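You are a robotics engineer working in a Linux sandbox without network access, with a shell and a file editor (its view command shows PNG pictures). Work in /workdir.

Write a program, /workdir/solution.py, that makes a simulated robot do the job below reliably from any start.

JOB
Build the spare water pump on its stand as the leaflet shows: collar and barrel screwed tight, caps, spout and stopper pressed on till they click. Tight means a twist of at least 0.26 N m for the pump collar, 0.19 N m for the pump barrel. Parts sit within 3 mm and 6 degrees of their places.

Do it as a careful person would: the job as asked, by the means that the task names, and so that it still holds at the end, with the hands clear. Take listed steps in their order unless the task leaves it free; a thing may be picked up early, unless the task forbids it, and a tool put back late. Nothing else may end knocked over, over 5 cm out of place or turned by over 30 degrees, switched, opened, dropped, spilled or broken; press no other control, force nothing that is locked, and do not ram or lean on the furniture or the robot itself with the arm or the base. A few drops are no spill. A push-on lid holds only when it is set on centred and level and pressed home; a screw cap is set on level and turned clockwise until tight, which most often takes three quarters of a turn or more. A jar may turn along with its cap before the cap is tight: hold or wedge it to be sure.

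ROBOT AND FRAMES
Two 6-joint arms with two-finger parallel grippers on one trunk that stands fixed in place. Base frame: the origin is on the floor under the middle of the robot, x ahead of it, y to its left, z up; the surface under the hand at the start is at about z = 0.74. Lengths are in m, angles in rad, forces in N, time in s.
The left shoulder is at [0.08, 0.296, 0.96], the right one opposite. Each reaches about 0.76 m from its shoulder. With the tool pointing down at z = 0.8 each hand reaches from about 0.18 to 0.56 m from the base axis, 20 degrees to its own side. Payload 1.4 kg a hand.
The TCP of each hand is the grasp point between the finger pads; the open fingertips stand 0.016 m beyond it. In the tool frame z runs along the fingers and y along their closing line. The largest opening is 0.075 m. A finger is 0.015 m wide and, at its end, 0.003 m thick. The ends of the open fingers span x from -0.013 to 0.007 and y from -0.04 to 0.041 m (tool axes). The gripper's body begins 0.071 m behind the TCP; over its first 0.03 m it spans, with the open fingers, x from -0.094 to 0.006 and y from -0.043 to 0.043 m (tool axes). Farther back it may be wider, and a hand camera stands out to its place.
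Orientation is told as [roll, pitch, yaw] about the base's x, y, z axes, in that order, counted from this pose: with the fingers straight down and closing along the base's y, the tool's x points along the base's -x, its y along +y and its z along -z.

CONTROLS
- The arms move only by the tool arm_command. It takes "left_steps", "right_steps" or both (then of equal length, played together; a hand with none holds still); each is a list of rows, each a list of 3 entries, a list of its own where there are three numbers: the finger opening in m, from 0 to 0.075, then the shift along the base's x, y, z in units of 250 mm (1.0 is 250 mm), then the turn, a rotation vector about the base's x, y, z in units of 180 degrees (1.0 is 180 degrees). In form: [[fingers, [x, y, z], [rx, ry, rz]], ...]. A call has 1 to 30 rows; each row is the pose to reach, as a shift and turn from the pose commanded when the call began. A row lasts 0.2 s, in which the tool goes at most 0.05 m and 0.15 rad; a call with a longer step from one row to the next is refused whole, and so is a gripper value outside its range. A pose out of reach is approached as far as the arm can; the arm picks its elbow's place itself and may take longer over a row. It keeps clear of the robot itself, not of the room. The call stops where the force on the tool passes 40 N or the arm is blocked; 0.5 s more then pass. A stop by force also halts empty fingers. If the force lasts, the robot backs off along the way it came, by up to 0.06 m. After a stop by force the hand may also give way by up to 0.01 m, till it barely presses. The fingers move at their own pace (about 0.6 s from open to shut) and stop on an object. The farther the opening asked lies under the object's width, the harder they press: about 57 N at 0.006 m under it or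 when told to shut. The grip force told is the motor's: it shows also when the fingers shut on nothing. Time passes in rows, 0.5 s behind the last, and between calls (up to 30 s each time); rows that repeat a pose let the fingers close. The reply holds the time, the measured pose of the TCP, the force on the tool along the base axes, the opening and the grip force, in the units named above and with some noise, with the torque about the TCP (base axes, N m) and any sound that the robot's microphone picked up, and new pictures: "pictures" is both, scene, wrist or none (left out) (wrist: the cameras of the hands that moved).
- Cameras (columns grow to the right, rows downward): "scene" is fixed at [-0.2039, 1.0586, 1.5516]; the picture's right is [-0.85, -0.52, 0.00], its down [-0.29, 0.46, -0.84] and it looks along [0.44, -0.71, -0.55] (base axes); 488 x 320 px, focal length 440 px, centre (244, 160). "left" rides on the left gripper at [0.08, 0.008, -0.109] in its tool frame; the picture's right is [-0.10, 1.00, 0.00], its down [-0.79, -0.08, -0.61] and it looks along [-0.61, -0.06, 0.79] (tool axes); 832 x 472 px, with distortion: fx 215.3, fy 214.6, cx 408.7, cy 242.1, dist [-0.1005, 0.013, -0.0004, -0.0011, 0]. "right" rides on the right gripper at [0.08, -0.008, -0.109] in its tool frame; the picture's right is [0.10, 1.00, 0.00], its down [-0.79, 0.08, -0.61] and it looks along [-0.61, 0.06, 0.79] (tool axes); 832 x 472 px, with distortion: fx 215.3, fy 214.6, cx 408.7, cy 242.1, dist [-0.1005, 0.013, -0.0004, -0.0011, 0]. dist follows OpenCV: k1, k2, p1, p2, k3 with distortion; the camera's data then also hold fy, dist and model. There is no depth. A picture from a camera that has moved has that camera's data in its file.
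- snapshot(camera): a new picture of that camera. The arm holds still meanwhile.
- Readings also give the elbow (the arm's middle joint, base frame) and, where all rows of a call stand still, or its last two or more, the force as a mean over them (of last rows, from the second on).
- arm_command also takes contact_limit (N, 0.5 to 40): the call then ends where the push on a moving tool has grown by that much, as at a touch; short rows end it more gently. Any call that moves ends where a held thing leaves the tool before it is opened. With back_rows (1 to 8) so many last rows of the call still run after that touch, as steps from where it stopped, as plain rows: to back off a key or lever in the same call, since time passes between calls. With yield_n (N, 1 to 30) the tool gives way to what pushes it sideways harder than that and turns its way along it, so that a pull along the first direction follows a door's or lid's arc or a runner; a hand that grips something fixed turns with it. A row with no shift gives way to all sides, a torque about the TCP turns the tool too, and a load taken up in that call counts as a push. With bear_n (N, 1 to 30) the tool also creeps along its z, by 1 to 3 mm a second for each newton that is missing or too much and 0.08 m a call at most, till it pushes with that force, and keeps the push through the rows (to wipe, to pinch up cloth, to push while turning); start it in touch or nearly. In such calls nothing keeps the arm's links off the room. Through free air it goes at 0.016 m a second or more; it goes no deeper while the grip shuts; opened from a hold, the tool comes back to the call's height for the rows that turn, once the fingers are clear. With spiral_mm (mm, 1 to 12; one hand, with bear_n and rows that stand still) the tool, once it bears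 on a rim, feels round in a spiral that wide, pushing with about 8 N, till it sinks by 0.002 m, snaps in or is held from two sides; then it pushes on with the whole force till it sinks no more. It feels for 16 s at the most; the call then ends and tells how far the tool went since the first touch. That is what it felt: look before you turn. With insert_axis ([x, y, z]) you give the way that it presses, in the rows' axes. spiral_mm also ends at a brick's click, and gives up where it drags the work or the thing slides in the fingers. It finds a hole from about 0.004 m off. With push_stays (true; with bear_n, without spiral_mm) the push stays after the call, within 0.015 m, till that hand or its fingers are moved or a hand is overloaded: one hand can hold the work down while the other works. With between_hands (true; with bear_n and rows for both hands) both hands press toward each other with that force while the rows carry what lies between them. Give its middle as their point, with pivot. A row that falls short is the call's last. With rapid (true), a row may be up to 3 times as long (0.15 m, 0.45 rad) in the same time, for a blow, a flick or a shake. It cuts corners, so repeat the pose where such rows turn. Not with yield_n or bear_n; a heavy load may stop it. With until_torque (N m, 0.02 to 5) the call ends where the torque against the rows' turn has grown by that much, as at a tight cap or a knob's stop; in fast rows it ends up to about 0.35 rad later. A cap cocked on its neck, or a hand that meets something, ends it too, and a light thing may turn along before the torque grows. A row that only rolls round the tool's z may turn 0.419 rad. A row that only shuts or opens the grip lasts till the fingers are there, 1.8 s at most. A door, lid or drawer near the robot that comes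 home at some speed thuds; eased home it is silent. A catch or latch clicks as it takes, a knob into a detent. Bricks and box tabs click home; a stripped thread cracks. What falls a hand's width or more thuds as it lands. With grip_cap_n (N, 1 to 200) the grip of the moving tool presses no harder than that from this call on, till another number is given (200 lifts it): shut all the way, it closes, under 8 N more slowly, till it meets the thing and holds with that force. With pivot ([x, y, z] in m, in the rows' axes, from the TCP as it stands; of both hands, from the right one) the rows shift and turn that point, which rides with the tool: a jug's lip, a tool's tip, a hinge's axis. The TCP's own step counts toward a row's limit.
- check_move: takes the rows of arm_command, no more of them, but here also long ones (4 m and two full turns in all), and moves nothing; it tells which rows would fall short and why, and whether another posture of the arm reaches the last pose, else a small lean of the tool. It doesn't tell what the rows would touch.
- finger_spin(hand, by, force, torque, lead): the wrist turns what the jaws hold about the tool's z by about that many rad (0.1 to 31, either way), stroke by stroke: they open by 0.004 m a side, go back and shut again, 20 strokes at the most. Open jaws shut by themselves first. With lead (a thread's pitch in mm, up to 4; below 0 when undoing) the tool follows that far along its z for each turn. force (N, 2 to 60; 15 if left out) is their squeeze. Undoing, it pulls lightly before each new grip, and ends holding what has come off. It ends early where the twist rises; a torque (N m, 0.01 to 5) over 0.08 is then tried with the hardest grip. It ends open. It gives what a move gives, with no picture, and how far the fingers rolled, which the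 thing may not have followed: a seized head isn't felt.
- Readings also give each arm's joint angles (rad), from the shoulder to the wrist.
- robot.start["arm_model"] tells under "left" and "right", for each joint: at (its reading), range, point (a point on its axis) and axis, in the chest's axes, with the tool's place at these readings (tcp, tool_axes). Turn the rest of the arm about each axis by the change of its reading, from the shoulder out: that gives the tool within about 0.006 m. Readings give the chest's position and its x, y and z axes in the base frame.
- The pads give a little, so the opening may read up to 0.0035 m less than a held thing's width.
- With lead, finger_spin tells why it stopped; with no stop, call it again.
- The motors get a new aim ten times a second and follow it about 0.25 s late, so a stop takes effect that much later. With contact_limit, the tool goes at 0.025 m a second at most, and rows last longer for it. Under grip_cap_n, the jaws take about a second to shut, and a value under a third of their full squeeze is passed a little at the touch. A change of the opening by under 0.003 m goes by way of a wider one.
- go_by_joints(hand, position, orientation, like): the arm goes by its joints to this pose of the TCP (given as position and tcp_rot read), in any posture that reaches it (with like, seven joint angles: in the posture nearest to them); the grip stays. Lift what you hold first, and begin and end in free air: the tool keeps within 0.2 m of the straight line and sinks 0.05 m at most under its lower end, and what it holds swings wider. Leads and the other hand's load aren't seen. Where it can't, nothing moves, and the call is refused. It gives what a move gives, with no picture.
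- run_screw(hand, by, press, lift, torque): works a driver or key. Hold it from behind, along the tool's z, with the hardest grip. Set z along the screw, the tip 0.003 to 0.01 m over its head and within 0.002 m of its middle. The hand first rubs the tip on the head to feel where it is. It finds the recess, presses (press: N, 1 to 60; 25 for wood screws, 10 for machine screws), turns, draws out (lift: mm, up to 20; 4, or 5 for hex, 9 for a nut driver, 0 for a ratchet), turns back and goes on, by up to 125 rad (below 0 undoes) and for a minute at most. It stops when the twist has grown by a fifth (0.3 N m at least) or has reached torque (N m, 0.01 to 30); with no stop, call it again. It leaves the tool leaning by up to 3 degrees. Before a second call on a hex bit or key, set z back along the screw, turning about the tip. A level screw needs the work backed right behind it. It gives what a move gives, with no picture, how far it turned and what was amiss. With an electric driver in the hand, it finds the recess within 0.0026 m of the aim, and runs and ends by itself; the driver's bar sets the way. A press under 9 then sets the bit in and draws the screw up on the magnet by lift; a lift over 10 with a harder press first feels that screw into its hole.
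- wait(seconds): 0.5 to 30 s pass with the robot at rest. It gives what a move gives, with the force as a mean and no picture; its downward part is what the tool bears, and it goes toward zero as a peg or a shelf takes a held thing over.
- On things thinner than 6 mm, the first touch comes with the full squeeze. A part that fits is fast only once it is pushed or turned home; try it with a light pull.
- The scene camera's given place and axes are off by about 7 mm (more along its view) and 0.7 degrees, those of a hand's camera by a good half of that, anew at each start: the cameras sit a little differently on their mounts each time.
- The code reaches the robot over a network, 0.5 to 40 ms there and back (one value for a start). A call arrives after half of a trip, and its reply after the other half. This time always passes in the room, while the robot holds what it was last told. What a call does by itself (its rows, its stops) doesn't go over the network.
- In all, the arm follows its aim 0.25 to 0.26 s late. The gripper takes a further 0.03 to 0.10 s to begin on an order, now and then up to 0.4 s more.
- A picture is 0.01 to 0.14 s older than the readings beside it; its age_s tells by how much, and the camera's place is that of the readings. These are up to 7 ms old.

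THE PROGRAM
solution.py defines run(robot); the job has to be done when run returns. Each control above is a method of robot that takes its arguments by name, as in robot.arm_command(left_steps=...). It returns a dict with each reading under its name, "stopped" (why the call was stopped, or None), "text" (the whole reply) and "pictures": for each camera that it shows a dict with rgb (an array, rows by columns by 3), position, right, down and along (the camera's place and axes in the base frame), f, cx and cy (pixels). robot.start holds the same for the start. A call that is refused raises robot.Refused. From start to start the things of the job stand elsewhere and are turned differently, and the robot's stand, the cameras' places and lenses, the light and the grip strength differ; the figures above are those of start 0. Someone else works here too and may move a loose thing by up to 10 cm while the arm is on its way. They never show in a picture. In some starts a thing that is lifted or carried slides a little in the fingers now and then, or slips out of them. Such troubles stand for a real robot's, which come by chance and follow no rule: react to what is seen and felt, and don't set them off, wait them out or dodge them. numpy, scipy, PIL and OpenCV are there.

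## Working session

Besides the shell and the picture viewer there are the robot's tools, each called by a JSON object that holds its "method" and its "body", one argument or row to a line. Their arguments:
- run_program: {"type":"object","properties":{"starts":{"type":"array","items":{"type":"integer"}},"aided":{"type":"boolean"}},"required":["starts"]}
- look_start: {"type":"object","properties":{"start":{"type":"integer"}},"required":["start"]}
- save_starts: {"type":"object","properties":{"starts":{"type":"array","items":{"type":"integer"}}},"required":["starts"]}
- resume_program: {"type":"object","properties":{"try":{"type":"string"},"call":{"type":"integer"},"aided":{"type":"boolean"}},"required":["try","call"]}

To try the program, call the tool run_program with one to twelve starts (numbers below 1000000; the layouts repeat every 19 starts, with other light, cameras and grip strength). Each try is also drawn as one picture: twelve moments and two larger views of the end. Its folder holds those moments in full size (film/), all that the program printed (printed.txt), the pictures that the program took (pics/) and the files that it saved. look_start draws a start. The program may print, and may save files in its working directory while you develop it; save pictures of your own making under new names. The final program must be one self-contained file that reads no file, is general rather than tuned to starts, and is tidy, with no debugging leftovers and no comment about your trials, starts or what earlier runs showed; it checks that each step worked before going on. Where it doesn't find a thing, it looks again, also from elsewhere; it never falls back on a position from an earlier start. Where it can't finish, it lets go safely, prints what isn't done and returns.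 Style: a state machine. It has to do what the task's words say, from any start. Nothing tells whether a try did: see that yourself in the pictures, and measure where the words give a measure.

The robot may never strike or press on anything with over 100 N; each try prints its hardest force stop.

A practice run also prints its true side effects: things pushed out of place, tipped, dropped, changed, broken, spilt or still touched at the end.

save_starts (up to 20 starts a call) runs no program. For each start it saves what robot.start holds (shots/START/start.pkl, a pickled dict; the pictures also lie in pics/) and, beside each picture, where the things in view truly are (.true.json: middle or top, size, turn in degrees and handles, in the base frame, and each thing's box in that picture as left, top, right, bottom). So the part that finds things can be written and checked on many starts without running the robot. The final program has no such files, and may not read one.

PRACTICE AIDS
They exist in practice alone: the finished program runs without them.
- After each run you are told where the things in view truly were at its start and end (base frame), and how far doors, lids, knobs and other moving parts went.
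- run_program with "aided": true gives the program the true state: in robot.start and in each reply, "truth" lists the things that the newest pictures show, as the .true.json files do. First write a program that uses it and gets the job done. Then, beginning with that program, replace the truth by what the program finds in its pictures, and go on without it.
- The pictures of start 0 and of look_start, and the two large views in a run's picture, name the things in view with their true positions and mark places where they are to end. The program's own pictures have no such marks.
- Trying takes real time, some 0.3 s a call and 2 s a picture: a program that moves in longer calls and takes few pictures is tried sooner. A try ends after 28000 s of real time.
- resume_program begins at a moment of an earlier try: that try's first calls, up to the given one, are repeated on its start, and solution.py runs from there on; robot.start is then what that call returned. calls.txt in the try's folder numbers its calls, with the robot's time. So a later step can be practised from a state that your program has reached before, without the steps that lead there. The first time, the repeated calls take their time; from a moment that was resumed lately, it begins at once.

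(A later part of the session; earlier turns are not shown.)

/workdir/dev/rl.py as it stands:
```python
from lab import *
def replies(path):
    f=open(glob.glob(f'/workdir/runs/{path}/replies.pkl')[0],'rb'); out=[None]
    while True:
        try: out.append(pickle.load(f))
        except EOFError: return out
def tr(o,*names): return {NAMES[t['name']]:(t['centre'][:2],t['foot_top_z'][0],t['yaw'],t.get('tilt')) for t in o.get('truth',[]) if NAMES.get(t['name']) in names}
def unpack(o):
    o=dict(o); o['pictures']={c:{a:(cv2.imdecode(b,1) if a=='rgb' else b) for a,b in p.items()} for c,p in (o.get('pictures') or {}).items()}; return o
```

```bash
cd /workdir; cat src/30_vision*
```

```text
# ---------------------------------------------------------------- estimation

class Belief:
    """A Kalman filter over the poses of all frames and the errors of both arms."""

    def __init__(self):
        self.spread = np.zeros((0, 0))
        self.members = []

    def add(self, member, sigma):
        size = len(self.spread)
        member.belief, member.slot = self, slice(size, size + len(sigma))
        self.members.append(member)
        self.spread = np.pad(self.spread, (0, len(sigma)))
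        self.forget(member, sigma)

    def forget(self, member, sigma):
        self.spread[member.slot, :] = self.spread[:, member.slot] = 0
        self.loosen(member, sigma)

    def loosen(self, member, sigma):
        self.spread[member.slot, member.slot] += np.diag(np.square(sigma))

    def fade(self, frame, share, sigma):
        """Keep only a share of what is known about a small pose error that changes as things move."""
        frame.local = pose(turn(share * rotvec(frame.local[:3, :3])), share * frame.local[:3, 3])
        self.spread[frame.slot, :] *= share
        self.spread[:, frame.slot] *= share
        self.loosen(frame, sigma * np.sqrt(1 - share ** 2))

    def nudge(self, step):
        for member in self.members:
            member.nudge(step[member.slot])

    def solve(self, information, pull, moved):
        """The total change of the state, given evidence taken after a change of `moved`."""
        system = np.eye(len(moved)) + information @ self.spread
        return self.spread @ np.linalg.solve(system, pull + information @ moved)

    def learn(self, information):
        spread = np.linalg.solve(np.eye(len(self.spread)) + self.spread @ information, self.spread)
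        self.spread = (spread + spread.T) / 2

    def observe(self, rates, misses, sigma):
        """Take in measurements that differ from the belief by `misses`."""
        rates = rates / np.reshape(sigma, (-1, 1))
        self.nudge(self.solve(rates.T @ rates, rates.T @ (misses / sigma), np.zeros(len(self.spread))))
        self.learn(rates.T @ rates)


def doubt(across, along=None, lean=0.0, spin=0.0):
    """Standard deviations of a frame (mm, degrees): across and along its z, leaning, spinning."""
    along = across if along is None else along
    return np.array([across * MM, across * MM, along * MM, lean * DEG, lean * DEG, spin * DEG])


class Frame:
    """A pose in the belief, relative to a parent frame or to the base."""

    def __init__(self, belief, parent=None, local=None, sigma=np.zeros(6)):
        self.parent, self.local = parent, np.eye(4) if local is None else local
        belief.add(self, sigma)

    def put(self, parent, local, sigma):
        self.parent, self.local = parent, local
        self.belief.forget(self, sigma)

    def attach(self, parent, sigma=np.zeros(6)):
        """Give the frame a new parent without moving it, and doubt its place a little more."""
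        change = np.eye(len(self.belief.spread))
        change[self.slot] = adjoint(inverse(self.pose())) @ (self.rates() - parent.rates())
        self.belief.spread = change @ self.belief.spread @ change.T
        self.parent, self.local = parent, inverse(parent.pose()) @ self.pose()
        self.belief.loosen(self, sigma)

    def nudge(self, step):
        self.local = self.local @ pose(turn(step[3:]), step[:3])

    def pose(self):
        return self.parent.pose() @ self.local if self.parent else self.local

    def place(self):
        return self.pose()[:3, 3]

    def frozen(self, parent):
        """A copy that stays where the frame is now, as seen from `parent`."""
        still = copy.copy(self)
        still.parent, still.local = parent, inverse(parent.pose()) @ self.pose()
        return still

    def rates(self):
        """How the frame moves in the base frame as the belief's state changes."""
        rates = self.parent.rates() if self.parent else np.zeros((6, len(self.belief.spread)))
        rates[:, self.slot] += adjoint(self.pose())
        return rates


class Body(Frame):
    """A frame with a shape, a colour, and an outline that is true to `blur` pixels and matches by `least` or more."""

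    def __init__(self, belief, name, solids, tint, parent=None, blur=0.15):
        super().__init__(belief, parent)
        self.name, self.tint, self.blur, self.known = name, tint, blur, False
        self.least = 0.14 if name == "stand" else 0.22
        self.shape(solids)

    def shape(self, solids):
        self.solids = solids
        corners = np.vstack([solid.hull for solid in solids])
        self.middle = (corners.min(0) + corners.max(0)) / 2
        self.size = np.linalg.norm(corners - self.middle, axis=1).max()

    def skin(self):
        return np.vstack([solid.skin(5 * MM) for solid in self.solids])


class Part(Body):
    """A body that is handled. `rests` are its stable poses, upright first; `misses` are where it was looked for in vain."""

    def __init__(self, belief, name, parent):
        super().__init__(belief, name, *SHAPES[name], parent)
        self.round, self.misses = len(self.solids) == 1, []
        self.core = self.skin if name == "spout" else self.solids[0].skin(5 * MM)
        self.rests, self.radius = [np.eye(4)], self.core[self.core[:, 2] < self.core[:, 2].min() + MM, 0].max()
        centre, planes = self.core.mean(0), ConvexHull(self.core).equations
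        heights = -(planes[:, :3] @ centre + planes[:, 3])
        stable = ((centre + planes[:, :3] * heights[:, None]) @ planes[:, :3].T + planes[:, 3]).max(1) < 1e-6
        stable &= (heights < 0.95 * np.linalg.norm(self.core - centre, axis=1).max()) & (name != "stand")
        for *down, offset in planes[stable][heights[stable].argsort()]:
            down = np.array(down if name == "spout" else [np.hypot(*down[:2]), 0, down[2]])
            if all(down @ rest[2, :3] > -0.8 for rest in self.rests):
                rest = pose(turn(swing(down + [1e-6, 0, 0], -UP)), (0, 0, -offset))
                self.rests.append(pose(t=-carry(rest, self.middle) * [1, 1, 0]) @ rest)

    def put(self, parent, local, sigma):
        """As for any frame, but with the doubts told along the parent's axes."""
        super().put(parent, local, np.sqrt(sigma.reshape(2, 3) ** 2 @ local[:3, :3] ** 2).ravel())


# ---------------------------------------------------------------- pictures

def camera_pose(picture):
    u, _, v = np.linalg.svd(np.column_stack([picture[key] for key in ("right", "down", "along")]))
    return pose(u @ v, picture["position"])


def sample(image, pixels):
    pixels = pixels.astype(np.float32)
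    return np.float32(cv2.remap(image, pixels[..., 0], pixels[..., 1], cv2.INTER_CUBIC,
                                borderMode=cv2.BORDER_REPLICATE))


def hidden(eye, points, bodies):
    """Which points lie behind any of the bodies; the camera's own housing hides nothing."""
    length, way = np.linalg.norm(eye - points, axis=1) - 0.045, unit(eye - points)
    behind = np.zeros(len(points), bool)
    for body in bodies:
        T = body.pose()
        offset = carry(T, body.middle) - points
        nearest = np.clip((offset * way).sum(1), 0, length)[:, None] * way
        near = (np.linalg.norm(offset - nearest, axis=1) < body.size) & ~behind
        if near.any():
            start, ray = carry(inverse(T), points[near]), way[near] @ T[:3, :3]
            behind[near] = np.min([solid.hit(start, ray) for solid in body.solids], axis=0) < length[near]
    return behind


class Outline:
    """Visible edge points of a body: in space, in the picture, their normals and colour weights."""

    def __init__(self, points, pixels, normals, tints, total):
        self.points, self.pixels, self.normals, self.tints, self.total = points, pixels, normals, tints, total

    def __len__(self):
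        return len(self.points)


class View:
    """One picture and the frame of the camera that took it."""

    RANGE = 0.62

    def __init__(self, picture, camera):
        self.image = np.ascontiguousarray(picture["rgb"])
        self.camera = camera
        self.focal = np.array([picture["f"], picture.get("fy", picture["f"])])
        self.centre = np.array([picture["cx"], picture["cy"]])
        self.lens = np.array(picture.get("dist", np.zeros(5)), float)

    def local_pixels(self, p):
        x, y = (p[..., k] / np.maximum(p[..., 2], MM) for k in (0, 1))
        k1, k2, p1, p2, _ = self.lens
        r2 = x * x + y * y
        k = 1 + k1 * r2 + k2 * r2 * r2
        return np.stack([x * k + 2 * p1 * x * y + p2 * (r2 + 2 * x * x),
                         y * k + p1 * (r2 + 2 * y * y) + 2 * p2 * x * y], -1) * self.focal + self.centre

    def pixels(self, points):
        return self.local_pixels(carry(inverse(self.camera.pose()), points))

    def covers(self, points, border=5):
        p = carry(inverse(self.camera.pose()), points)
        pixels = self.local_pixels(p)
        inside = ((pixels > border) & (pixels < np.array(self.image.shape[1::-1]) - 1 - border)).all(-1)
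        return inside & (p[..., 2] > 0.4 * np.linalg.norm(p, axis=-1)) & (np.linalg.norm(p, axis=-1) < self.RANGE)

    def hidden(self, points, bodies):
        return hidden(self.camera.place(), points, bodies)

    def shows(self, points, blockers):
        flat = points.reshape(-1, 3)
        seen = self.covers(flat)
        seen[seen] = ~self.hidden(flat[seen], blockers)
        return seen.reshape(points.shape[:-1])

    def outline(self, body, others=(), spacing=2.5):
        T, eye = body.pose(), self.camera.place()
        step = spacing * max(np.linalg.norm(carry(T, body.middle) - eye), 0.08) / self.focal[0]
        pieces = [solid.contour(carry(inverse(T), eye), step) for solid in body.solids]
        tints = np.vstack([np.tile(body.tint if solid.tint is None else solid.tint, (len(piece[0]), 1))
                           for solid, piece in zip(body.solids, pieces)])
        points, along, out = (np.vstack(column) @ T[:3, :3].T for column in zip(*pieces))
        points += T[:3, 3]
        keep = ~self.hidden(points, [body])
        total = keep.sum()
        keep &= self.covers(points) & (np.linalg.norm(np.cross(along, unit(eye - points)), axis=1) > 0.25)
        keep[keep] = ~self.hidden(points[keep], [other for other in others if other is not body])
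        points, along, out = points[keep], along[keep], out[keep]
        pixels = self.pixels(points)
        normals = unit(self.pixels(points + 1e-4 * along) - pixels)[:, ::-1] * [1, -1]
        normals *= np.sign(((self.pixels(points + 1e-4 * out) - pixels) * normals).sum(1))[:, None]
        return Outline(points, pixels, normals, tints[keep], total)

    def edges(self, outline, reach):
        """For each outline point the offset (pixels) and strength of the likeliest edge along its normal."""
        steps = np.arange(-reach - 1, reach + 1.01, 0.5)
        across = steps[None, :, None] * outline.normals[:, None]
        sideways = outline.normals[:, ::-1] * [1, -1]
        colours = sum(sample(self.image, (outline.pixels + k * sideways)[:, None] + across) for k in (-1, 0, 1)) / 3
        level = (colours * outline.tints[:, None]).sum(2)
        fall = level[:, :-2] - level[:, 2:]
        fall = np.maximum(fall, -0.15 * fall)
        peak = (fall[:, 1:-1] >= fall[:, :-2]) & (fall[:, 1:-1] >= fall[:, 2:])
        merit = peak * np.sqrt(fall[:, 1:-1]) * np.exp(-0.5 * (steps[2:-2] / (0.8 * reach)) ** 2)
        best, rows = merit.argmax(1) + 1, np.arange(len(outline))
        a, b, c = (fall[rows, best + k] for k in (-1, 0, 1))
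        offset = steps[1:-1][best] + np.clip(0.25 * (a - c) / np.minimum(a - 2 * b + c, -1e-6), -0.25, 0.25)
        return offset, b * (merit.max(1) > 0)

    def matches(self, outline, reach, likeness=None):
        """How well the outline fits the picture (up to 1) for each shift of up to `reach` pixels.

        With an image of how like the body each pixel's colour is, only edges of that colour count."""
        pick = np.unique(np.linspace(0, len(outline) - 1, 120).astype(int))
        pixels = np.rint(outline.pixels[pick]).astype(int)
        corner, size = pixels.min(0) - reach - 3, np.ptp(pixels, axis=0) + 2 * reach + 7

        def patch(image):
            return cv2.GaussianBlur(cv2.getRectSubPix(image, size, corner + (size - 1) / 2, patchType=cv2.CV_32F),
                                    (0, 0), 0.8)

        def slope(tint):
            level, trust = patch(self.image) @ np.float32(tint), 1
            if likeness is not None:
                like = patch(likeness)
                level, trust = level + 0.1 * like, ramp(cv2.dilate(like, np.ones((5, 5))), -60, 130) ** (1 / 3)
            fall = np.stack([cv2.Sobel(level, -1, 1, 0), cv2.Sobel(level, -1, 0, 1)]) / -8
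            return trust * fall / np.sqrt((fall ** 2).sum(0) + 3.0 ** 2)

        tints = list(map(tuple, outline.tints[pick].tolist()))
        slopes, side = {tint: slope(tint) for tint in set(tints)}, 2 * reach + 1
        score = np.zeros((side, side), np.float32)
        for (u, v), normal, tint in zip(pixels - corner - reach, outline.normals[pick].tolist(), tints):
            across, down = slopes[tint][:, v:v + side, u:u + side]
            cosine = np.maximum(across * normal[0] + down * normal[1], 0)
            score += cosine * cosine * cosine
        return score / len(pick)

    def levers(self, points, directions):
        """Pixels that each point goes along its direction for a small motion in the base frame."""
        pixels = self.pixels(points)
        gain = np.stack([((self.pixels(points + 1e-6 * axis) - pixels) * directions).sum(1) / 1e-6
                         for axis in np.eye(3)], 1)
        return np.hstack([gain, np.cross(points, gain)])

    def relative_rates(self, body):
        return body.rates() - self.camera.rates()

    def clear(self, body, others):
        """Whether the body is near, well inside the picture and hardly hidden."""
        outline, sight = self.outline(body, others), carry(inverse(self.camera.pose()), body.place())
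        return len(outline) > 0.7 * outline.total and np.linalg.norm(sight) < min(0.36, 1.6 * sight[2])

    def locate(self, body, others):
        """Move the belief to the body's outline, if that is where the belief allows; tells how well it shows."""
        outline = self.outline(body, others)
        if len(outline) < max(12, 0.2 * outline.total):
            return None
        belief = body.belief
        rates = self.levers(np.tile(outline.points.mean(0), (2, 1)), np.eye(2)) @ self.relative_rates(body)
        spread = rates @ belief.spread @ rates.T + np.eye(2)
        reach = int(min(64, 3.5 * np.sqrt(spread.diagonal().max()) + 1))
        shifts = np.dstack(np.meshgrid(*[np.arange(-reach, reach + 1)] * 2))
        distance = (shifts @ np.linalg.inv(spread) * shifts).sum(2)
        score = self.matches(outline, reach)
        best = np.unravel_index((score - 0.008 * distance).argmax(), score.shape)
        if score[best] > body.least and reach > 6:
            belief.observe(rates, shifts[best], 1.5)
        return score[best]

    def choose(self, body, places, others, margin, least=0.0, reach=10):
        """Move the body to the one of some places in its parent's frame that shows clearly better than its own.

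        Tells whether there was one."""
        places, scores, shares = [body.local] + places, [], []
        for body.local in places:
            outline = self.outline(body, others)
            shares.append(len(outline) / max(outline.total, 1))
            scores.append(self.matches(outline, reach).max() if len(outline) > 12 and shares[-1] > 0.2 else 0)
        scores = scores * ramp(np.array(shares), 0, 0.9 * shares[0] + 0.01)
        better = scores[0] > 0 and scores.max() > max(least, scores[0] + margin)
        body.local = places[scores.argmax() if better else 0]
        return better

    def evidence(self, body, others, reach):
        """What the edges near the body's outline say: information, pull, and the share that agrees."""
        outline = self.outline(body, others)
        if len(outline) < 8:
            return 0, 0, 0.0
        offset, strength = self.edges(outline, reach)
        weight = np.minimum(strength / 15, 1) ** 2 / (1 + (offset / (0.3 * reach)) ** 2) ** 2 / max(0.5, reach - 4) ** 2
        middle = outline.points.mean(0)
        rates = adjoint(pose(t=-middle)) @ self.relative_rates(body)
        levers = np.column_stack([self.levers(outline.points, outline.normals) @ adjoint(pose(t=middle)),
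                                  np.ones(len(outline))])
        information, pull = levers.T @ (levers * weight[:, None]), levers.T @ (weight * offset)
        # No outline is trusted beyond a slight shift, turn and swelling of all its edges.
        blur = body.blur * np.linalg.norm(middle - self.camera.place()) / self.focal[0]
        slack = np.array([blur] * 3 + [max(0.1 * DEG, blur / body.size)] * 3 + [body.blur]) ** 2
        damp = np.linalg.inv(np.eye(7) + information * slack)
        agreed = np.mean((np.abs(offset) < 1) & (strength > 4))
        return rates.T @ (damp @ information)[:6, :6] @ rates, rates.T @ (damp @ pull)[:6], agreed

    def fit(self, bodies, others, reaches=(4, 3, 2.5, 2, 1.5)):
        """Bring the belief in line with the bodies' outlines; tells how much of each agrees."""
        belief = self.camera.belief
        moved, agreed = np.zeros(len(belief.spread)), {}
        for reach in reaches:
            information, pull = np.zeros_like(belief.spread), np.zeros_like(moved)
            for body in bodies:
                more, harder, agreed[body] = self.evidence(body, others, reach)
                if reach > 2 or agreed[body] > 0.35:
                    information, pull = information + more, pull + harder
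            total = belief.solve(information, pull, moved)
            belief.nudge(total - moved)
            moved = total
        belief.learn(information)
        return agreed
```

```bash
cd /workdir; cat src/35_search*; cat dev/ed.py dev/build.sh dev/dev_solution.py dev/tp.sh dev/fin.py
```

```text
# ---------------------------------------------------------------- finding things

def hues(view, board, blockers):
    """Redness, blueness and brightness of each pixel, measured against the colour of the board."""
    image = cv2.GaussianBlur(np.float32(view.image), (0, 0), 1.0)
    points = carry(board.pose(), grid(np.linspace(-0.36, 0.36, 48), np.linspace(-0.13, 0.13, 16)))
    colours = sample(image, view.pixels(points))[view.shows(points, blockers)]
    if len(colours) < 20:
        return None
    greenness = np.log(colours + 4) @ [-0.7, 1, -0.3]
    green = colours[abs(greenness - np.sort(greenness)[int(0.8 * len(colours))]) < 0.05]
    red, green, blue = np.moveaxis(np.log(image / (np.median(green, axis=0) + 1) + 0.15), 2, 0)
    return red - green, blue - green, (red + green + blue) / 3 - np.log(1.15)


def best_place(votes, points, template, spins):
    """The pose at which a template, a function of its own x and y, gathers most votes on a map."""
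    offsets = grid(*[np.arange(-44, 45) * np.linalg.norm(points[1, 0] - points[0, 0])] * 2)
    scores = np.array([cv2.filter2D(np.float32(votes), -1, np.float32(template(*(offsets @ turn(spin * UP)).T[:2]).T),
                                    borderType=cv2.BORDER_CONSTANT) for spin in spins])
    k, i, j = np.unravel_index(scores.argmax(), scores.shape)
    return pose(turn(spins[k] * UP), points[i, j])


def board_guess(views, blockers):
    """Where the pictures show a green area of the board's size."""
    points, votes = grid(np.arange(0.1, 0.8, 0.01), np.arange(-0.7, 0.9, 0.01), BOARD_TOP), 0
    for view, hands in zip(views, blockers):
        red, green, _ = np.log(sample(cv2.blur(view.image, (5, 5)), view.pixels(points)) + 4).transpose(2, 0, 1)
        seen = view.shows(points, hands)
        votes = votes + seen * (2 * ramp(green - red, *np.percentile((green - red)[seen], [40, 90])) - 1)
    return best_place(votes, points, lambda x, y: (abs(x) < BOARD_SIZE[0]) & (abs(y) < BOARD_SIZE[1]),
                      np.arange(-120, -59, 3) * DEG)


def fit_board(view, board, blockers):
    """Fit the board to the area that has its colour, which shadows along its edges don't have."""
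    colours = hues(view, board, blockers)
    if colours is None:
        return
    red, blue, light = colours
    area = np.uint8((red < 0.05) & (red > -0.15) & (abs(blue) < 0.12) & (light < 0.42))
    sketch = copy.copy(view)
    sketch.lens, sketch.focal, sketch.centre = np.zeros(5), np.array([200.0, 200.0]), np.array([420.0, 280.0])
    rays = grid(np.arange(-420, 420) / 200, np.arange(-280, 280) / 200, 1).transpose(1, 0, 2)
    area = cv2.remap(cv2.dilate(cv2.erode(area, np.ones((7, 7))), np.ones((9, 9))), np.float32(view.local_pixels(rays)),
                     None, cv2.INTER_NEAREST)
    if area.mean() < 0.02:
        return
    border = max(cv2.findContours(area, cv2.RETR_EXTERNAL, cv2.CHAIN_APPROX_NONE)[0], key=cv2.contourArea)
    sketch.image = np.dstack([cv2.GaussianBlur(cv2.fillPoly(0 * area + 200, [cv2.convexHull(border)], 0), (0, 0), 1)] * 3)
    sketch.covers = view.covers
    sketch.fit([board], blockers, (60, 45, 30, 20, 14, 10, 7, 5, 4, 3))


class Sighting:
    """A view that is kept for searching, with images of how like each part's colour its pixels are."""

    BENCH = 0.005 * grid(np.arange(-111, 111), np.arange(-38, 61))

    def __init__(self, view, board, hands, colours):
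        self.view, self.board = copy.copy(view), board
        self.view.camera, self.hands = view.camera.frozen(board), [hand.frozen(board) for hand in hands]
        red, blue, light = colours
        bench = carry(board.pose(), self.BENCH)
        self.seen = self.view.shows(bench[1::3, 1::3], hands).repeat(3, 0).repeat(3, 1)
        beside = (abs(self.BENCH[..., :2]) - BOARD_SIZE).max(2)
        table = view.pixels(bench)[self.seen & (beside > 0.015) & (beside < 0.06) & (self.BENCH[..., 1] > -0.15)]
        table_blue, table_light = (np.median(sample(image, table[None])) if len(table) else usual
                                   for image, usual in ((blue, -0.05), (light, 0.45)))
        likeness = {None: np.min([ramp(red, 0.02, 0.06), ramp(red, 0.26, 0.2), ramp(blue - table_blue, 0.018, 0.045),
                                  ramp(blue, 0.2, 0.12), ramp(light, -0.25, 0)], axis=0),
                    "leaflet": ramp(light - table_light, 0.1, 0.4)}
        for name, (a, b) in HUES.items():
            along, across = (red * a + blue * b) / np.hypot(a, b), abs(red * b - blue * a) / np.hypot(a, b)
            likeness[name] = ramp(along / np.hypot(a, b), 0.3, 0.65) * ramp(across - 0.2 * along, 0.13, 0.03)
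        likeness["stand"] = np.maximum(likeness["stand"], 0.5 * np.min([ramp(red + blue, 0.05, 0.12), ramp(red, 0.2, 0.15),
                                                                  ramp(blue, 0.01, 0.04), ramp(light, 0.25, 0.1)], axis=0))
        self.images = {name: np.uint8(255 * image) for name, image in likeness.items()}

    def likeness(self, body):
        return self.images.get(body.name, self.images[None])

    def map(self, body, height):
        """How like the body the bench looks, on a level at that height over the board."""
        return self.seen * sample(self.likeness(body),
                                  self.view.pixels(carry(self.board.pose(), self.BENCH + height * UP))) / 255


def leaflet_guess(leaflet, sightings):
    """Where a bright sheet of the leaflet's width rises from the table, in the board's frame."""
    votes = sum(s.map(leaflet, -4 * MM) for s in sightings) / (sum(s.seen for s in sightings) + 0.5)
    points = Sighting.BENCH[::2, ::2] + (TABLE - BOARD_TOP) * UP
    foot = best_place((votes * (Sighting.BENCH[..., 1] > BOARD_SIZE[1]))[::2, ::2], points,
                      lambda x, y: (abs(y) < 0.035) * (abs(x) < 0.26) * np.where((abs(x) < 0.21) & (y > -MM), 1, -1),
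                      np.arange(-21, 22, 3) * DEG)
    return foot @ shift(y=91 * MM)


Find = namedtuple("Find", "score place part")


def merit(option):
    return option.score


class Finder:
    """Looks for parts in kept views: first by their colour, then by their outline in each resting pose."""

    SHIFTS = grid(*[np.linspace(-0.024, 0.024, 33)] * 2)
    OWN = (Sighting.BENCH[..., :2] < NEIGHBOUR).any(2)
    RING = np.array([turn(k * np.pi / 16 * UP)[:, 0] for k in range(32)])

    def __init__(self, cell, sightings):
        self.cell, self.sightings = cell, sightings

    def spots(self, part, height):
        """Places on the bench where something has about the part's colour and size."""
        size = np.clip(np.ptp(part.core[:, 0]) / 0.01, 1.2, 5)
        votes = 0
        for sighting in self.sightings:
            like = np.float32(sighting.map(part, height))
            blob = cv2.GaussianBlur(like, (0, 0), 0.6 * size) - cv2.GaussianBlur(like, (0, 0), 2 * size)
            votes = votes + np.sqrt(np.maximum(cv2.dilate(blob, np.ones((3, 3))), 0))
        votes = cv2.GaussianBlur(votes / (sum(s.seen for s in self.sightings) + 0.5), (0, 0), 1)
        peaks = (votes == cv2.dilate(votes, np.ones((7, 7)))) & (votes > 0.1) & self.OWN
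        return Sighting.BENCH[peaks][np.argsort(-votes[peaks])]

    def poses(self, part, spot, rest):
        """Ways in which the part may rest so at a spot: flat on a surface, or leaning over an edge."""
        if rest is part.rests[0] and part.name == "spout":
            return [SPOUT_HOLDER]
        floors = self.cell.floor(spot + (part.radius + 10 * MM) * self.RING, part)
        supports = [shift(z=height) for height in np.unique(floors)]
        if np.ptp(floors) and rest is part.rests[0] and part.radius > 0.012 and part.name != "stand":
            across = np.cross(UP, unit((floors.mean() - floors) @ self.RING))
            supports += [pose(turn(lean * across), (floors.min() + lean * part.radius) * UP)
                         for lean in np.ptp(floors) / part.radius * np.array([0.6, 0.85])]
        return [pose(t=spot) @ support @ pose(turn(k * 105 * DEG * UP)) @ rest
                for k in range(1 if abs(rest[2, 2]) > 0.99 else 24) for support in supports]

    def stands(self, part, place):
        """Whether a part could stand upright so, neither sunk into an edge nor afloat."""
        def gaps(radius):
            ring = carry(place, radius * self.RING)
            return ring[:, 2] - self.cell.floor(ring, part)

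        if part.name in ("spout", "stand") or tilt(place) < DEG:
            return part.name in ("spout", "stand") or gaps(part.radius - 3 * MM).min() > -MM and gaps(3 * MM).min() < MM
        return gaps(5 * MM).max() > 2 * MM and gaps(part.radius + 2 * MM)[carry(place, self.RING)[:, 2].argmax()] < 9 * MM

    def judge(self, part, solids, place, sightings, summed=False):
        """How well the views show the solids near a pose, and the pose shifted to where they do best.

        The score is a mean over the outline; if summed, every edge that fits better than by chance adds to it."""
        ghost, board = copy.copy(part), self.cell.board.pose()
        ghost.parent, ghost.local, ghost.solids = None, board @ place, solids
        middle, total, weight = carry(place, part.middle), np.zeros(self.SHIFTS.shape[:2]), 0.15
        for sighting, blockers in sightings:
            view = sighting.view
            outline = view.outline(ghost, blockers)
            share = len(outline) / max(outline.total, 1)
            if share > 0.4 and len(outline) > 7:
                shifts = view.pixels(carry(board, middle + self.SHIFTS)) - view.pixels(carry(board, middle))
                reach = int(min(np.abs(shifts).max(), 30)) + 2
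                score = cv2.dilate(view.matches(outline, reach, sighting.likeness(part)), np.ones((3, 3)))
                score = sample(np.maximum(score, 0.85 * cv2.dilate(score, np.ones((7, 7)))), shifts + reach)
                total += len(outline) * (score - 0.2) if summed else share * score
                weight += 0 if summed else share
        total = cv2.GaussianBlur(total, (0, 0), 0.6)
        return total.max() / weight, pose(t=self.SHIFTS[np.unravel_index(total.argmax(), total.shape)]) @ place

    def witnesses(self, part, middle):
        """The sightings that show a place best, each with the bodies that hide some of what is around it."""
        point, found = carry(self.cell.board.pose(), middle), []
        around = point + part.size * np.vstack([np.eye(3), -np.eye(3), np.zeros(3)]) * 0.8
        others = [body for body in self.cell.things() if body is not part]
        for sighting in self.sightings:
            view = sighting.view
            if view.covers(point):
                blockers = [body for body in sighting.hands + others if view.hidden(around, [body]).any()]
                sight = point - view.camera.place()
                quality = view.shows(around, blockers).mean() ** 2 * (sight @ view.camera.pose()[:3, 2]) / (sight @ sight) ** 1.5
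                found.append((quality, sighting, blockers))
        return [entry[1:] for entry in sorted(found, key=lambda entry: -entry[0])[:4] if entry[0] > 0]

    def best(self, part, rest, spot):
        """The best match of the part's core at a spot. Standing firm on the board is preferred where it fits as well."""
        def rated(place, witnesses):
            score, place = self.judge(part, part.solids[:None if part.name == "spout" else 1], place, witnesses)
            score -= 0.07 if rest is not part.rests[0] else 0 if self.stands(part, place) else 0.15
            score -= 0.05 * sum(np.hypot(*(place[:3, 3] - miss)[:2]) < 0.025 for miss in part.misses)
            return Find(score - 0.04 * (abs(place[:2, 3]) > BOARD_SIZE + 0.02).any(), place, part)

        witnesses, tried = self.witnesses(part, spot + carry(rest, part.middle)[2] * UP), []
        for place in self.poses(part, spot, rest):
            tried.append(rated(place, witnesses[:1]))
            if len(tried) == 7 and max(tried, key=merit).score < 0.18:
                break
        return max((rated(find.place, witnesses) if find.score > 0.15 else find for find in sorted(tried, key=merit)[-4:]),
                   key=merit)

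    def spun(self, part, place):
        """The pose turned to where the whole part fits best: about its own axis, or if it lies, end for end."""
        witnesses = self.witnesses(part, carry(place, part.middle))[:2]
        if abs(place[2, 2]) < 0.5:
            spins = [about(carry(place, part.middle), (half + k) * DEG * UP) @ place
                     for half in (0, 180) for k in (-10, -5, 0, 5, 10)]
            return max((self.judge(part, part.solids, T, witnesses, True) for T in spins), key=lambda pair: pair[0])[1]
        spins = [place @ pose(turn(k * 6 * DEG * UP)) for k in range({"stand": 30, "collar": 60}.get(part.name, 1))]
        return max(spins, key=lambda T: self.judge(part, part.solids, T, witnesses)[0])

    def vacant(self, spot, room):
        """Whether neither the leaflet nor a known part stands at a spot."""
        x, y, _ = carry(inverse(self.cell.leaflet.local), spot)
        return (abs(x) > 0.225 or y < -0.105) and all(
            np.hypot(*(spot - carry(part.local, part.middle))[:2]) > room + np.ptp(part.core, axis=0).min() / 2
            for part in self.cell.loose())

    def finds(self, part, rests, near):
        """Matches at the likeliest spots that no known part takes up, if asked only around `near`."""
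        for rest in rests:
            if rest is part.rests[0] and part.name == "spout":
                spots = [carry(SPOUT_HOLDER, part.middle) * [1, 1, 0]]
            else:
                spots = [spot for spot in self.spots(part, carry(rest, part.middle)[2] - 3 * MM)
                         if self.vacant(spot, 0) and (near is None or np.hypot(*(spot - near)[:2]) < 0.15)]
            yield from (self.best(part, rest, spot) for spot in spots[:5 if part.name in HUES else 24 // len(rests) + 4])

    def search(self, parts, near=None):
        """Enter the parts that are found in the belief: first those that clearly stand upright, then the rest."""
        for least, count in ((0.66, 1), (0.33, None)):
            finds = [find for part in parts if not part.known for find in self.finds(part, part.rests[:count], near)]
            for score, place, part in sorted(finds, key=merit, reverse=True):
                if score > least and not part.known and self.vacant(carry(place, part.middle), 2 * MM):
                    place = self.spun(part, place)
                    firm = min(abs(place[2, 2] - rest[2, 2]) for rest in part.rests) < 1e-4 and part.name != "spout"
                    part.put(self.cell.board, place, doubt(4, 0.3, 0.1, 5) if firm else doubt(4, 1.5, 3, 5))
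                    part.known = True
import glob
def sub(p,a,b,n=1):
    p=glob.glob(f'/workdir/src/{p}*.py')[0]; s=open(p).read(); assert s.count(a)>=1,(p,a); assert n!=1 or s.count(a)==1,('ambiguous',p,a); open(p,'w').write(s.replace(a,b))
def between(p,a,b,new):
    p=glob.glob(f'/workdir/src/{p}*.py')[0]; s=open(p).read(); i=s.index(a); j=s.index(b,i) if b else len(s); open(p,'w').write(s[:i]+new+s[j:])
#!/bin/bash
cd /workdir; cat src/*.py > solution.py; python -c "import ast;ast.parse(open('solution.py').read())"; wc -l solution.py
import sys; sys.path.insert(0,'/workdir/dev')
from trace_ import traced
def run(robot): traced(robot)
#!/bin/bash
# tp.sh run from to : marks and calls of tap.txt, short
awk -v a=$2 -v b=$3 '/^[0-9]/{n=$1} n>=a&&n<=b' /workdir/runs/$1/tap.txt | sed -e 's/ | $//' -e 's/stops so far: [0-9]*//' -e 's/; the commanded pose is now the measured one//' -e 's/\] \[[-0-9.,]*\] \(0\.0[0-9]*\)/] \1/' | grep -v "camer=" | cut -c1-${4:-170}
from rl import *
Z={'seal':.831,'collar':.826,'tube':.776,'pin':.85,'valve cap':.85,'spring':.846,'bellows':.846,'barrel':.846,'plunger':.879,'push cap':.909,'spout':.847,'stopper':.851}
for run in sorted(glob.glob(f'/workdir/runs/{sys.argv[1]}_*')):
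    R=replies(run.split('/')[-1]); last={}; stand=None
    for k,r in enumerate(R[1:],1):
        T={NAMES.get(t['name']):t for t in r[2].get('truth',[]) or []}
        stand=T.get('stand',stand)
        for n,t in T.items():
            if n in Z: last[n]=(k,t,stand)
    s=run[-7:]
    for n,(k,t,st) in last.items():
        dz=round(1000*(t['foot_top_z'][0]-Z[n])); off=np.linalg.norm(np.subtract(t['centre'],st['centre'])[:2])*1000
        if dz or t.get('tilt',0)>1 or (off>1.5 and n not in('collar','spout','stopper')): s+=' [%s@%d dz%d off%.1f t%s]'%(n,k,dz,off,t.get('tilt'))
    snd=[(k,w) for k,r in enumerate(R[1:],1) for w in re.findall(r'snap|pop|thud|crack',str(r[2].get('heard','')))]
    print(s,' '.join('%s%d'%(w[:2],k) for k,w in snd))
```

```bash
cd /workdir; ls runs | tail -40 | tr '\n' ' '; echo; cat dev/trace_.py | head -80; cd dev; python fin.py 033
```

```text
026_start5 026_start6 026_start7 026_start8 026_start9 027_start10 027_start11 027_start12 027_start13 027_start14 027_start15 027_start16 027_start17 027_start18 028_start0 029_start0 029_start5 030_start0 031_start20 031_start21 031_start22 031_start23 031_start25 031_start29 031_start31 031_start33 031_start34 032_start37 033_start20 033_start23 033_start24 033_start26 033_start27 033_start28 033_start30 033_start32 033_start33 033_start35 033_start36 033_start37 
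from lab import *
import traceback,resource
G=Job.__init__.__globals__
def pitch(h): return round(float(np.degrees(np.arcsin(np.clip(-h[2,0],-1,1)))))
def mm(v): return '('+','.join('%.1f'%(x*1000) for x in v)+')'
def pack(o): return {k:(v if k!='pictures' else {c:{a:(cv2.imencode('.png',b)[1] if a=='rgb' else b) for a,b in p.items()} for c,p in (v or {}).items()}) for k,v in o.items()}
class Tap2:
    def __init__(s,robot): s.r=robot; s.start=robot.start; s.Refused=robot.Refused; s.n=0; s.f=open('tap.txt','w'); s.truth={}; s.log=[]; s.pic=0; s.k=open('replies.pkl','wb'); pickle.dump(pack(robot.start),open('start.pkl','wb'))
    def __getattr__(s,name):
        def f(**kw):
            o=getattr(s.r,name)(**kw); s.n+=1
            for t in o.get('truth',[]) or []: s.truth[NAMES.get(t['name'],t['name'])]=t
            pickle.dump((name,kw,{k:(v if k!='pictures' else {c:{a:(cv2.imencode('.png',b)[1] if a=='rgb' else b) for a,b in p.items()} for c,p in (v or {}).items()}) for k,v in o.items()}),s.k); s.k.flush()
            k=' '.join('%s=%s'%(a[:5],len(b) if a.endswith('steps') else b) for a,b in kw.items())
            side='right' if 'right_steps' in kw or kw.get('hand')=='right' else 'left'
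            keep=[l for l in o['text'].split('\n') if l and not l.startswith(('left_','right_','chest','time_s')) and 'joints allow' not in l and 'taken' not in l]
            s.f.write('%d %s %s | %s\n'%(s.n,k,' '.join(str(o.get(side+x)).replace(' ','') for x in('_position','_contact_force','_wrist_torque','_finger_gap')) if side+'_position' in o else '',' / '.join(keep)[:300])); s.f.flush()
            return o
        return f
    def mark(s,*a): s.f.write('## '+' '.join(map(str,a))+'\n'); s.f.flush()
def traced(robot,quiet=True):
    tap=Tap2(robot); job=Job(tap); cell=job.cell; brief=[]
    def wrapd(obj,name,f,after=None):
        g=getattr(obj,name)
        def h(*a,**k):
            if f: f(*a,**k)
            r=g(*a,**k)
            if after: after(r,*a,**k)
            return r
        setattr(obj,name,h)
    for st in 'survey search unblock arrange slide pick set_down fit screw check recover give_up finish'.split():
        wrapd(job,st,lambda st=st,**k: tap.mark('STATE',st,job.todo[0].name if job.todo else ''))
    def took(st): s='%s:%s%d'%(st.site.part.name[:5],st.arm.side[0].upper(),pitch(st.hold)); brief.append(s); tap.mark('take',s,'open %.0f cost %.1f'%(1000*(st.opening-STEPS[st.site.part.name].width),st.cost))
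    wrapd(job,'take',took)
    def rel(p):
        if p.name=='stand' or not cell.stand.known: return ''
        D=inverse(cell.seat(p))@p.pose(); s=''
        if np.hypot(*D[:2,3])<0.03: s=' seat%s t%.1f'%(mm(cell.seat(p)[:3,:3]@D[:3,3]),tilt(D)/DEG)
        if p.parent in [a.tool for a in cell.arms]: s+=' inhand%s p%.1f'%(mm(carry(p.local,STEPS[p.name].grip*UP)),np.degrees(np.arcsin(-p.local[0,2])))
        return s
    def seen(r,arm,focus=(),view=None):
        tap.mark('see',arm.side[0],' '.join('%s %.2f'%(b.name[:5],x) for b,x in r.items()),rel(focus[-1]) if focus else '')
    wrapd(cell,'see',None,seen)
    for a in cell.arms:
        for nm in('glide','rock'): wrapd(a,nm,None,lambda r,*x,a=a,nm=nm,**k: tap.mark(nm,rel(a.held)) if a.held else None)
        wrapd(a,'settle',None,lambda r,g,*x,a=a,**k: tap.mark('settle',mm((a.pose()-g)[:3,3]),'lag',mm(a.lag[:3])))
    wrapd(job,'line_up',lambda *a: brief.append('u'))
    for a in cell.arms: wrapd(a,'rock',lambda *x: brief.append('r'))
    wrapd(job,'screw',lambda: brief.append('s')); wrapd(job,'slide',lambda: brief.append('SLIDE')); wrapd(job,'search',lambda: brief.append('SEARCH'))
    def pr(*a):
        s=' '.join(map(str,a)); tap.mark('PRINT',s)
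        if sys.exc_info()[0] not in (None,Setback): brief.append(traceback.format_exc()[-500:])
        if 'in place' not in s: brief.append('<%d %s>'%(tap.n,s[:110]))
    G['print']=pr
    try: job.run()
    except Exception: brief.append(traceback.format_exc()[-600:])
    del G['print']
    out=''
    for b in brief: out+=b if len(b)==1 else ' '+b+(' ' if b[0]!='<' else '')
    print(out.replace('  ',' '),'calls',tap.n,'cpu %.0f mem %d'%(time.process_time(),resource.getrusage(0).ru_maxrss/1000))
start20 sn215 sn423 sn455 sn480
start23 sn231 sn444 sn476 sn584
start24 sn233 sn445 sn488 sn514
start26 sn227 sn459 sn497 sn544
start27 sn256 sn481 sn513 sn546
start28 sn297 sn517 sn558 sn592
start30 sn209 sn424 sn459 sn514
start32 sn237 sn457 sn491 sn670
start33 sn315 sn540 sn568 sn605
start35 sn241 sn469 sn497 sn528
start36 sn244 sn466 sn498 sn533 po534 sn576
start37 [pin@267 dz0 off2.2 t0] sn263 sn505 sn538 sn576
```

```bash
cd /workdir; dev/tp.sh 033_start36 526 538 230; echo; cd dev; python fin.py 031; python fin.py 026;  python fin.py 027
```

```text
526 left_=13 [0.3973,-0.0239,0.8927] [0.4,0.4,0.2] 0.012
## settle (0.1,-0.5,-0.2) lag (-3.1,0.7,2.3)
## see r finge 0.40 spout 0.40 barre 0.40 stand 0.48 colla 0.48 stopp 0.35 holde 0.29  seat(0.1,-0.4,10.8) t0.1 inhand(-0.7,-0.0,9.4) p35.6
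## see l finge 0.49 barre 0.45 stand 0.14 colla 0.77 stopp 0.45  seat(0.0,-0.2,10.7) t0.2 inhand(-0.7,-0.0,9.3) p35.4
529 left_=9 [0.3978,-0.0256,0.8911] [-0.9,1.2,0.4] 0.012
## glide  seat(0.9,-2.6,9.2) t1.3 inhand(-0.7,-0.0,9.3) p35.4
530 left_=9 [0.3981,-0.0259,0.8908] [-2.4,1.8,1.7] 0.012
## glide  seat(1.2,-3.1,8.9) t1.5 inhand(-0.7,-0.0,9.3) p35.4
531 left_=29 [0.3968,-0.0233,0.8847] [-1.2,0.5,-0.5] 0.012
## rock  seat(-0.3,0.2,2.8) t0.2 inhand(-0.7,-0.0,9.3) p35.4
532 left_=9 [0.3975,-0.0237,0.8823] [2.4,-0.6,3.5] 0.012
## glide  seat(0.5,-0.3,0.4) t0.5 inhand(-0.7,-0.0,9.3) p35.4
533 left_=6 [0.3972,-0.0237,0.8818] [-3.3,3.1,2.1] 0.0121 | heard: snap
## glide  seat(0.3,-0.3,-0.1) t0.6 inhand(-0.7,-0.0,9.3) p35.4
534 left_=2 [0.397,-0.024,0.8828] [0.0,1.1,2.0] 0.0121 | heard: pop
535 left_=3 [0.3987,-0.0252,0.8823] [2.2,0.0,0.1] 0.032
536 left_=7 [0.3974,-0.0236,0.9022] [0.8,0.5,-1.0] 0.032
## STATE check stopper
## see l finge 0.72 barre 0.47 stand 0.17 colla 0.82 stopp 0.85 push  0.09  seat(-0.6,-1.1,0.8) t0.5
## see r finge 0.40 spout 0.39 barre 0.35 stand 0.47 colla 0.46 stopp 0.62 holde 0.27  seat(-0.4,-0.7,1.1) t0.5
## PRINT Setback: the stopper doesn't sit right.
## STATE recover stopper

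start20 [tube@203 dz-27 off384.4 t0] [pin@203 dz-101 off474.6 t0] [spring@203 dz-97 off454.0 t0] [bellows@203 dz-97 off184.9 t0] [plunger@203 dz-130 off286.0 t0] [collar@203 dz-77 off195.0 t0] [valve cap@203 dz-101 off391.0 t0] [barrel@203 dz-97 off318.1 t0] [push cap@203 dz-160 off180.0 t0] [spout@203 dz-95 off154.1 t0] [stopper@195 dz-102 off196.4 t0] 
start21 [tube@497 dz1 off1.0 t0] [spring@497 dz-97 off84.9 t0] [bellows@497 dz-16 off50.4 t27] [plunger@497 dz-130 off188.7 t0] [collar@497 dz1 off2.2 t0] [valve cap@497 dz1 off1.0 t0] [barrel@497 dz-97 off317.7 t0] [push cap@497 dz-160 off243.7 t0] [spout@497 dz-95 off180.9 t0] [stopper@497 dz-102 off294.9 t0] sn243 th367
start22 sn271 sn704 sn732 sn779
start23 [seal@92 dz-82 off352.0 t0] [tube@92 dz-27 off267.0 t0] [pin@92 dz-101 off252.8 t0] [spring@92 dz-108 off306.0 t18] [bellows@92 dz-97 off408.4 t0] [plunger@28 dz-141 off438.0 t17] [collar@92 dz-77 off146.4 t0] [valve cap@92 dz-101 off364.1 t0] [barrel@92 dz-97 off164.2 t0] [push cap@92 dz-160 off280.6 t0] [spout@92 dz-95 off248.2 t0] [stopper@7 dz-102 off278.0 t0] 
start25 [pin@231 dz0 off2.0 t0] [stopper@709 dz1 off37.6 t0] sn227 sn635 sn663 sn701 po702
start29 [seal@168 dz-82 off140.5 t0] [tube@168 dz-27 off424.8 t0] [pin@168 dz-101 off454.7 t0] [spring@168 dz-108 off560.0 t20] [bellows@168 dz-97 off155.2 t0] [plunger@168 dz-130 off271.7 t0] [collar@168 dz-77 off281.8 t0] [valve cap@168 dz-101 off192.8 t0] [barrel@160 dz-97 off278.9 t0] [push cap@168 dz-160 off120.1 t0] [spout@168 dz-95 off115.9 t0] [stopper@168 dz-102 off141.4 t0] 
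start31 sn277 sn509 sn537 sn680 po699 sn726 po745 sn761
start33 [seal@143 dz-758 off667.2 t0] [tube@143 dz-27 off296.4 t0] [pin@143 dz-101 off134.5 t0] [spring@143 dz-97 off270.5 t0] [bellows@143 dz-97 off519.0 t0] [plunger@143 dz-130 off390.4 t0] [collar@143 dz-92 off349.3 t14] [valve cap@143 dz-101 off192.3 t0] [barrel@143 dz-97 off268.7 t0] [push cap@143 dz-160 off335.3 t0] [spout@143 dz-95 off351.6 t0] [stopper@143 dz-102 off128.5 t0] th28 th28 th28
start34 sn243 sn480 sn520 sn883Traceback (most recent call last):
  File "/workdir/dev/fin.py", line 4, in <module>
    R=replies(run.split('/')[-1]); last={}; stand=None
  File "/workdir/dev/rl.py", line 3, in replies
    f=open(glob.glob(f'/workdir/runs/{path}/replies.pkl')[0],'rb'); out=[None]
           ~~~~~~~~~~~~~~~~~~~~~~~~~~~~~~~~~~~~~~~~~~~~~~^^^
IndexError: list index out of range
Traceback (most recent call last):
  File "/workdir/dev/fin.py", line 4, in <module>
    R=replies(run.split('/')[-1]); last={}; stand=None
  File "/workdir/dev/rl.py", line 3, in replies
    f=open(glob.glob(f'/workdir/runs/{path}/replies.pkl')[0],'rb'); out=[None]
           ~~~~~~~~~~~~~~~~~~~~~~~~~~~~~~~~~~~~~~~~~~~~~~^^^
IndexError: list index out of range
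```

```bash
cd /workdir; dev/tp.sh 031_start25 695 705 230; echo; dev/tp.sh 031_start31 676 684 200; echo ...; dev/tp.sh 031_start31 694 702 200; echo; for r in 20 24 26 27 30 35; do n=$(grep -n "heard: snap" runs/033_start$r/tap.txt | tail -1 | cut -d: -f1); sed -n "$((n-2)),$((n+3))p" runs/033_start$r/tap.txt | cut -c1-170; echo; done
```

```text
695 left_=13 [0.4552,0.1152,0.8831] [-0.2,-0.1,-0.5] 0.0124
## settle (2.4,-0.2,-0.3) lag (-0.3,0.2,3.6)
696 left_=9 [0.4548,0.1136,0.8815] [3.0,-0.5,1.6] 0.0124
## glide  seat(2.4,-2.0,9.8) t1.4 inhand(-2.4,-0.1,10.8) p51.8
697 left_=9 [0.4535,0.1125,0.8809] [0.1,-0.3,2.7] 0.0124
## glide  seat(1.2,-3.2,9.3) t1.9 inhand(-2.4,-0.1,10.8) p51.8
698 left_=29 [0.4516,0.1149,0.8765] [-3.6,0.8,0.9] 0.0124
## rock  seat(-1.1,-0.3,4.7) t0.4 inhand(-2.4,-0.1,10.8) p51.8
699 left_=9 [0.4523,0.1146,0.8739] [0.4,0.1,0.9] 0.0123
## glide  seat(-0.3,-0.7,2.1) t0.6 inhand(-2.4,-0.1,10.8) p51.8
700 left_=6 [0.4531,0.114,0.873] [2.1,0.1,2.7] 0.0123
## glide  seat(0.5,-1.3,1.2) t0.7 inhand(-2.4,-0.1,10.8) p51.8
701 left_=6 [0.4529,0.1136,0.8726] [3.6,2.0,4.8] 0.0123 | heard: snap
## glide  seat(0.3,-1.9,0.9) t1.2 inhand(-2.4,-0.1,10.8) p51.8
702 left_=3 [0.4531,0.1149,0.874] [6.1,1.0,0.6] 0.0123 | heard: pop
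703 left_=3 [0.4556,0.1148,0.875] [-1.8,-0.2,-0.3] 0.021
704 left_=8 [0.4524,0.1156,0.8953] [2.2,0.1,-1.0] 0.021
## STATE check stopper
## see l finge 0.60 barre 0.42 spout 0.34 stand 0.24 colla 0.84 stopp 0.84 push  0.09  seat(-0.5,-0.9,1.7) t0.4

676 right=9 [0.4228,-0.0621,0.8899] [-2.1,-1.1,2.7] 0.0118
## glide  seat(1.2,0.3,9.5) t0.5 inhand(0.8,0.0,9.5) p-2.5
677 right=9 [0.4223,-0.0612,0.8898] [4.0,0.8,4.0] 0.0118
## glide  seat(1.0,1.2,9.3) t1.2 inhand(0.8,0.0,9.5) p-2.5
678 right=29 [0.4219,-0.0627,0.8897] [-2.9,-2.0,2.0] 0.0118
## rock  seat(0.5,-0.5,9.3) t0.7 inhand(0.8,0.0,9.5) p-2.5
679 right=29 [0.4221,-0.0624,0.8901] [-1.0,0.2,0.7] 0.0118
## rock  seat(0.7,-0.1,9.7) t0.8 inhand(0.8,0.0,9.5) p-2.5
680 right=29 [0.4197,-0.0644,0.8815] [-5.2,-2.5,-3.1] 0.0118 | heard: snap
## rock  seat(-2.1,-2.7,1.3) t0.4 inhand(0.8,0.0,9.5) p-2.5
681 right=1 [0.4205,-0.0644,0.8818] [1.4,0.4,-0.1] 0.0118
682 right=3 [0.4204,-0.0644,0.8818] [0.8,0.8,0.9] 0.0321
683 right=8 [0.4186,-0.066,0.9034] [-0.2,-0.2,-1.4] 0.0321
## STATE check stopper
## see l finge 0.87 holde 0.26 spout 0.36 stand 0.15 colla 0.33 stopp 0.67 barre 0.43  seat(-1.5,-2.4,-1.3) t0.2
...
694 right=15 [0.4207,-0.0619,0.9186] [1.0,1.3,0.4] 0.0318
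## see r finge 0.79 spout 0.88 push  0.68 stand 0.18 holde 0.33  seat(-1.5,-2.4,-1.3) t0.2
696 right=13 [0.4179,-0.0638,0.9114] [0.7,0.2,0.0] 0.0318
## settle (-0.7,-1.2,-2.6) lag (0.0,0.5,3.1)
697 right=18 [0.4183,-0.0631,0.8817] [-1.5,-0.8,0.3] 0.0318
## settle (-0.3,-0.9,1.7) lag (0.2,0.8,2.3)
698 right=3 grip_=50 [0.4184,-0.0629,0.8817] [-0.7,-0.8,-0.2] 0.012
699 right=8 [0.4177,-0.0631,0.9087] [-0.9,0.4,-0.8] 0.012 | heard: pop
## see r finge 0.78 spout 0.88 push  0.70 stand 0.18 holde 0.32  seat(-2.3,-1.8,25.6) t0.5 inhand(-0.4,0.0,12.4) p-0.0
## STATE fit stopper
701 right=7 [0.4291,-0.0657,0.908] [0.0,1.0,-1.4] 0.012
## see r finge 0.77 push  0.59 stand 0.14 stopp 0.48 holde 0.40  seat(10.3,-5.6,25.7) t2.6 inhand(-1.5,0.0,11.4) p-2.7

479 camer=left  | 
## see l finge 0.28 spout 0.87 push  0.76 stand 0.08 stopp 0.33 barre 0.90 holde 0.49  seat(0.0,-0.1,9.9) t0.1 inhand(0.9,0.2,9.9) p-15.9
480 left_=9 [0.2983,0.0842,0.8796] [-0.1,0.2,0.1] [-0.03,0.03,-0.03] 0.012 | heard: snap
## glide  seat(-0.4,-0.2,0.6) t0.2 inhand(0.9,0.2,9.9) p-15.9
481 left_=1 [0.2986,0.0836,0.8796] [0.9,0.2,1.1] [0.01,0.04,-0.02] 0.012 | 
482 left_=3 [0.2983,0.0835,0.8795] [-0.2,0.7,0.4] [0.01,0.0,-0.01] 0.0319 | 

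513 left_=9 [0.45,0.1961,0.8773] [1.1,0.3,-0.4] [0.03,0.02,0.02] 0.0117 | 
## glide  seat(-0.4,-2.3,2.7) t0.6 inhand(-1.6,-0.2,13.0) p52.3
514 left_=8 [0.4507,0.1968,0.8751] [0.1,0.7,3.0] [0.01,0.01,0.01] 0.0117 | heard: snap
## glide  seat(0.4,-1.6,0.5) t0.7 inhand(-1.6,-0.2,13.0) p52.3
515 left_=1 [0.4508,0.1963,0.8754] [3.8,1.8,2.3] [-0.04,0.02,-0.04] 0.0117 | 
516 left_=3 [0.4525,0.1965,0.8753] [1.2,0.4,0.2] [-0.05,-0.02,0.03] 0.0257 | 

543 left_=9 [0.419,0.16,0.8884] [-4.1,0.5,-0.1] [-0.05,-0.08,0.04] 0.0119 | 
## glide  seat(0.2,-0.3,7.3) t0.8 inhand(0.5,0.2,10.9) p-0.5
544 left_=9 [0.419,0.161,0.8814] [-1.1,1.4,-0.6] [0.0,-0.03,-0.01] 0.0119 | heard: snap
## glide  seat(-0.0,0.9,0.3) t0.5 inhand(0.5,0.2,10.9) p-0.5
545 left_=1 [0.4196,0.1611,0.8815] [6.0,-1.5,3.7] [0.05,0.07,0.02] 0.0119 | 
546 left_=3 [0.4193,0.1611,0.8812] [0.9,0.4,0.2] [0.03,0.06,0.04] 0.0319 | 

545 left_=9 [0.5024,0.1898,0.8844] [-0.6,-0.4,0.0] [-0.02,0.02,-0.06] 0.012 | 
## glide  seat(-0.5,-0.0,1.0) t0.1 inhand(0.8,0.2,10.9) p-0.8
546 left_=8 [0.5027,0.1896,0.8826] [-3.3,0.6,2.8] [0.08,0.02,-0.05] 0.012 | heard: snap
## glide  seat(-0.1,-0.3,-0.9) t0.4 inhand(0.8,0.2,10.9) p-0.8
547 left_=1 [0.5027,0.1899,0.8831] [1.1,0.1,2.1] [0.0,0.05,-0.01] 0.012 | 
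548 left_=3 [0.5026,0.1895,0.883] [0.9,0.5,0.4] [0.03,0.0,-0.04] 0.0312 | 

513 left_=9 [0.3821,0.101,0.8855] [-3.6,1.7,-0.5] [-0.04,-0.01,0.01] 0.0121 | 
## glide  seat(-0.7,0.9,4.2) t0.2 inhand(1.3,0.1,11.5) p-0.7
514 left_=9 [0.3823,0.1005,0.8817] [0.2,-0.7,2.1] [-0.02,-0.1,0.0] 0.0121 | heard: snap
## glide  seat(-0.4,0.3,0.4) t0.5 inhand(1.3,0.1,11.5) p-0.7
515 left_=1 [0.3823,0.1006,0.8817] [1.5,0.0,2.3] [0.06,-0.04,-0.03] 0.0121 | 
516 left_=3 [0.3822,0.1006,0.8816] [1.2,-0.9,1.3] [0.04,0.03,0.04] 0.031 | 

527 right=13 [0.3917,-0.0055,0.8862] [-1.0,-1.0,0.1] [-0.01,-0.03,0.01] 0.0119 | 
## settle (0.7,-0.4,-0.4) lag (1.2,-0.6,2.6)
528 right=9 [0.3911,-0.0046,0.8763] [-1.5,-1.1,-3.0] [0.05,0.0,-0.04] 0.0119 | heard: snap
## glide  seat(-0.0,0.6,0.7) t0.4 inhand(1.3,-0.1,9.0) p11.4
529 right=1 [0.3908,-0.0043,0.8761] [0.7,-0.4,0.6] [0.02,-0.02,-0.01] 0.0119 | 
530 right=3 [0.3909,-0.0044,0.8761] [-0.5,-0.4,1.2] [-0.01,0.03,-0.03] 0.0321 | 
```

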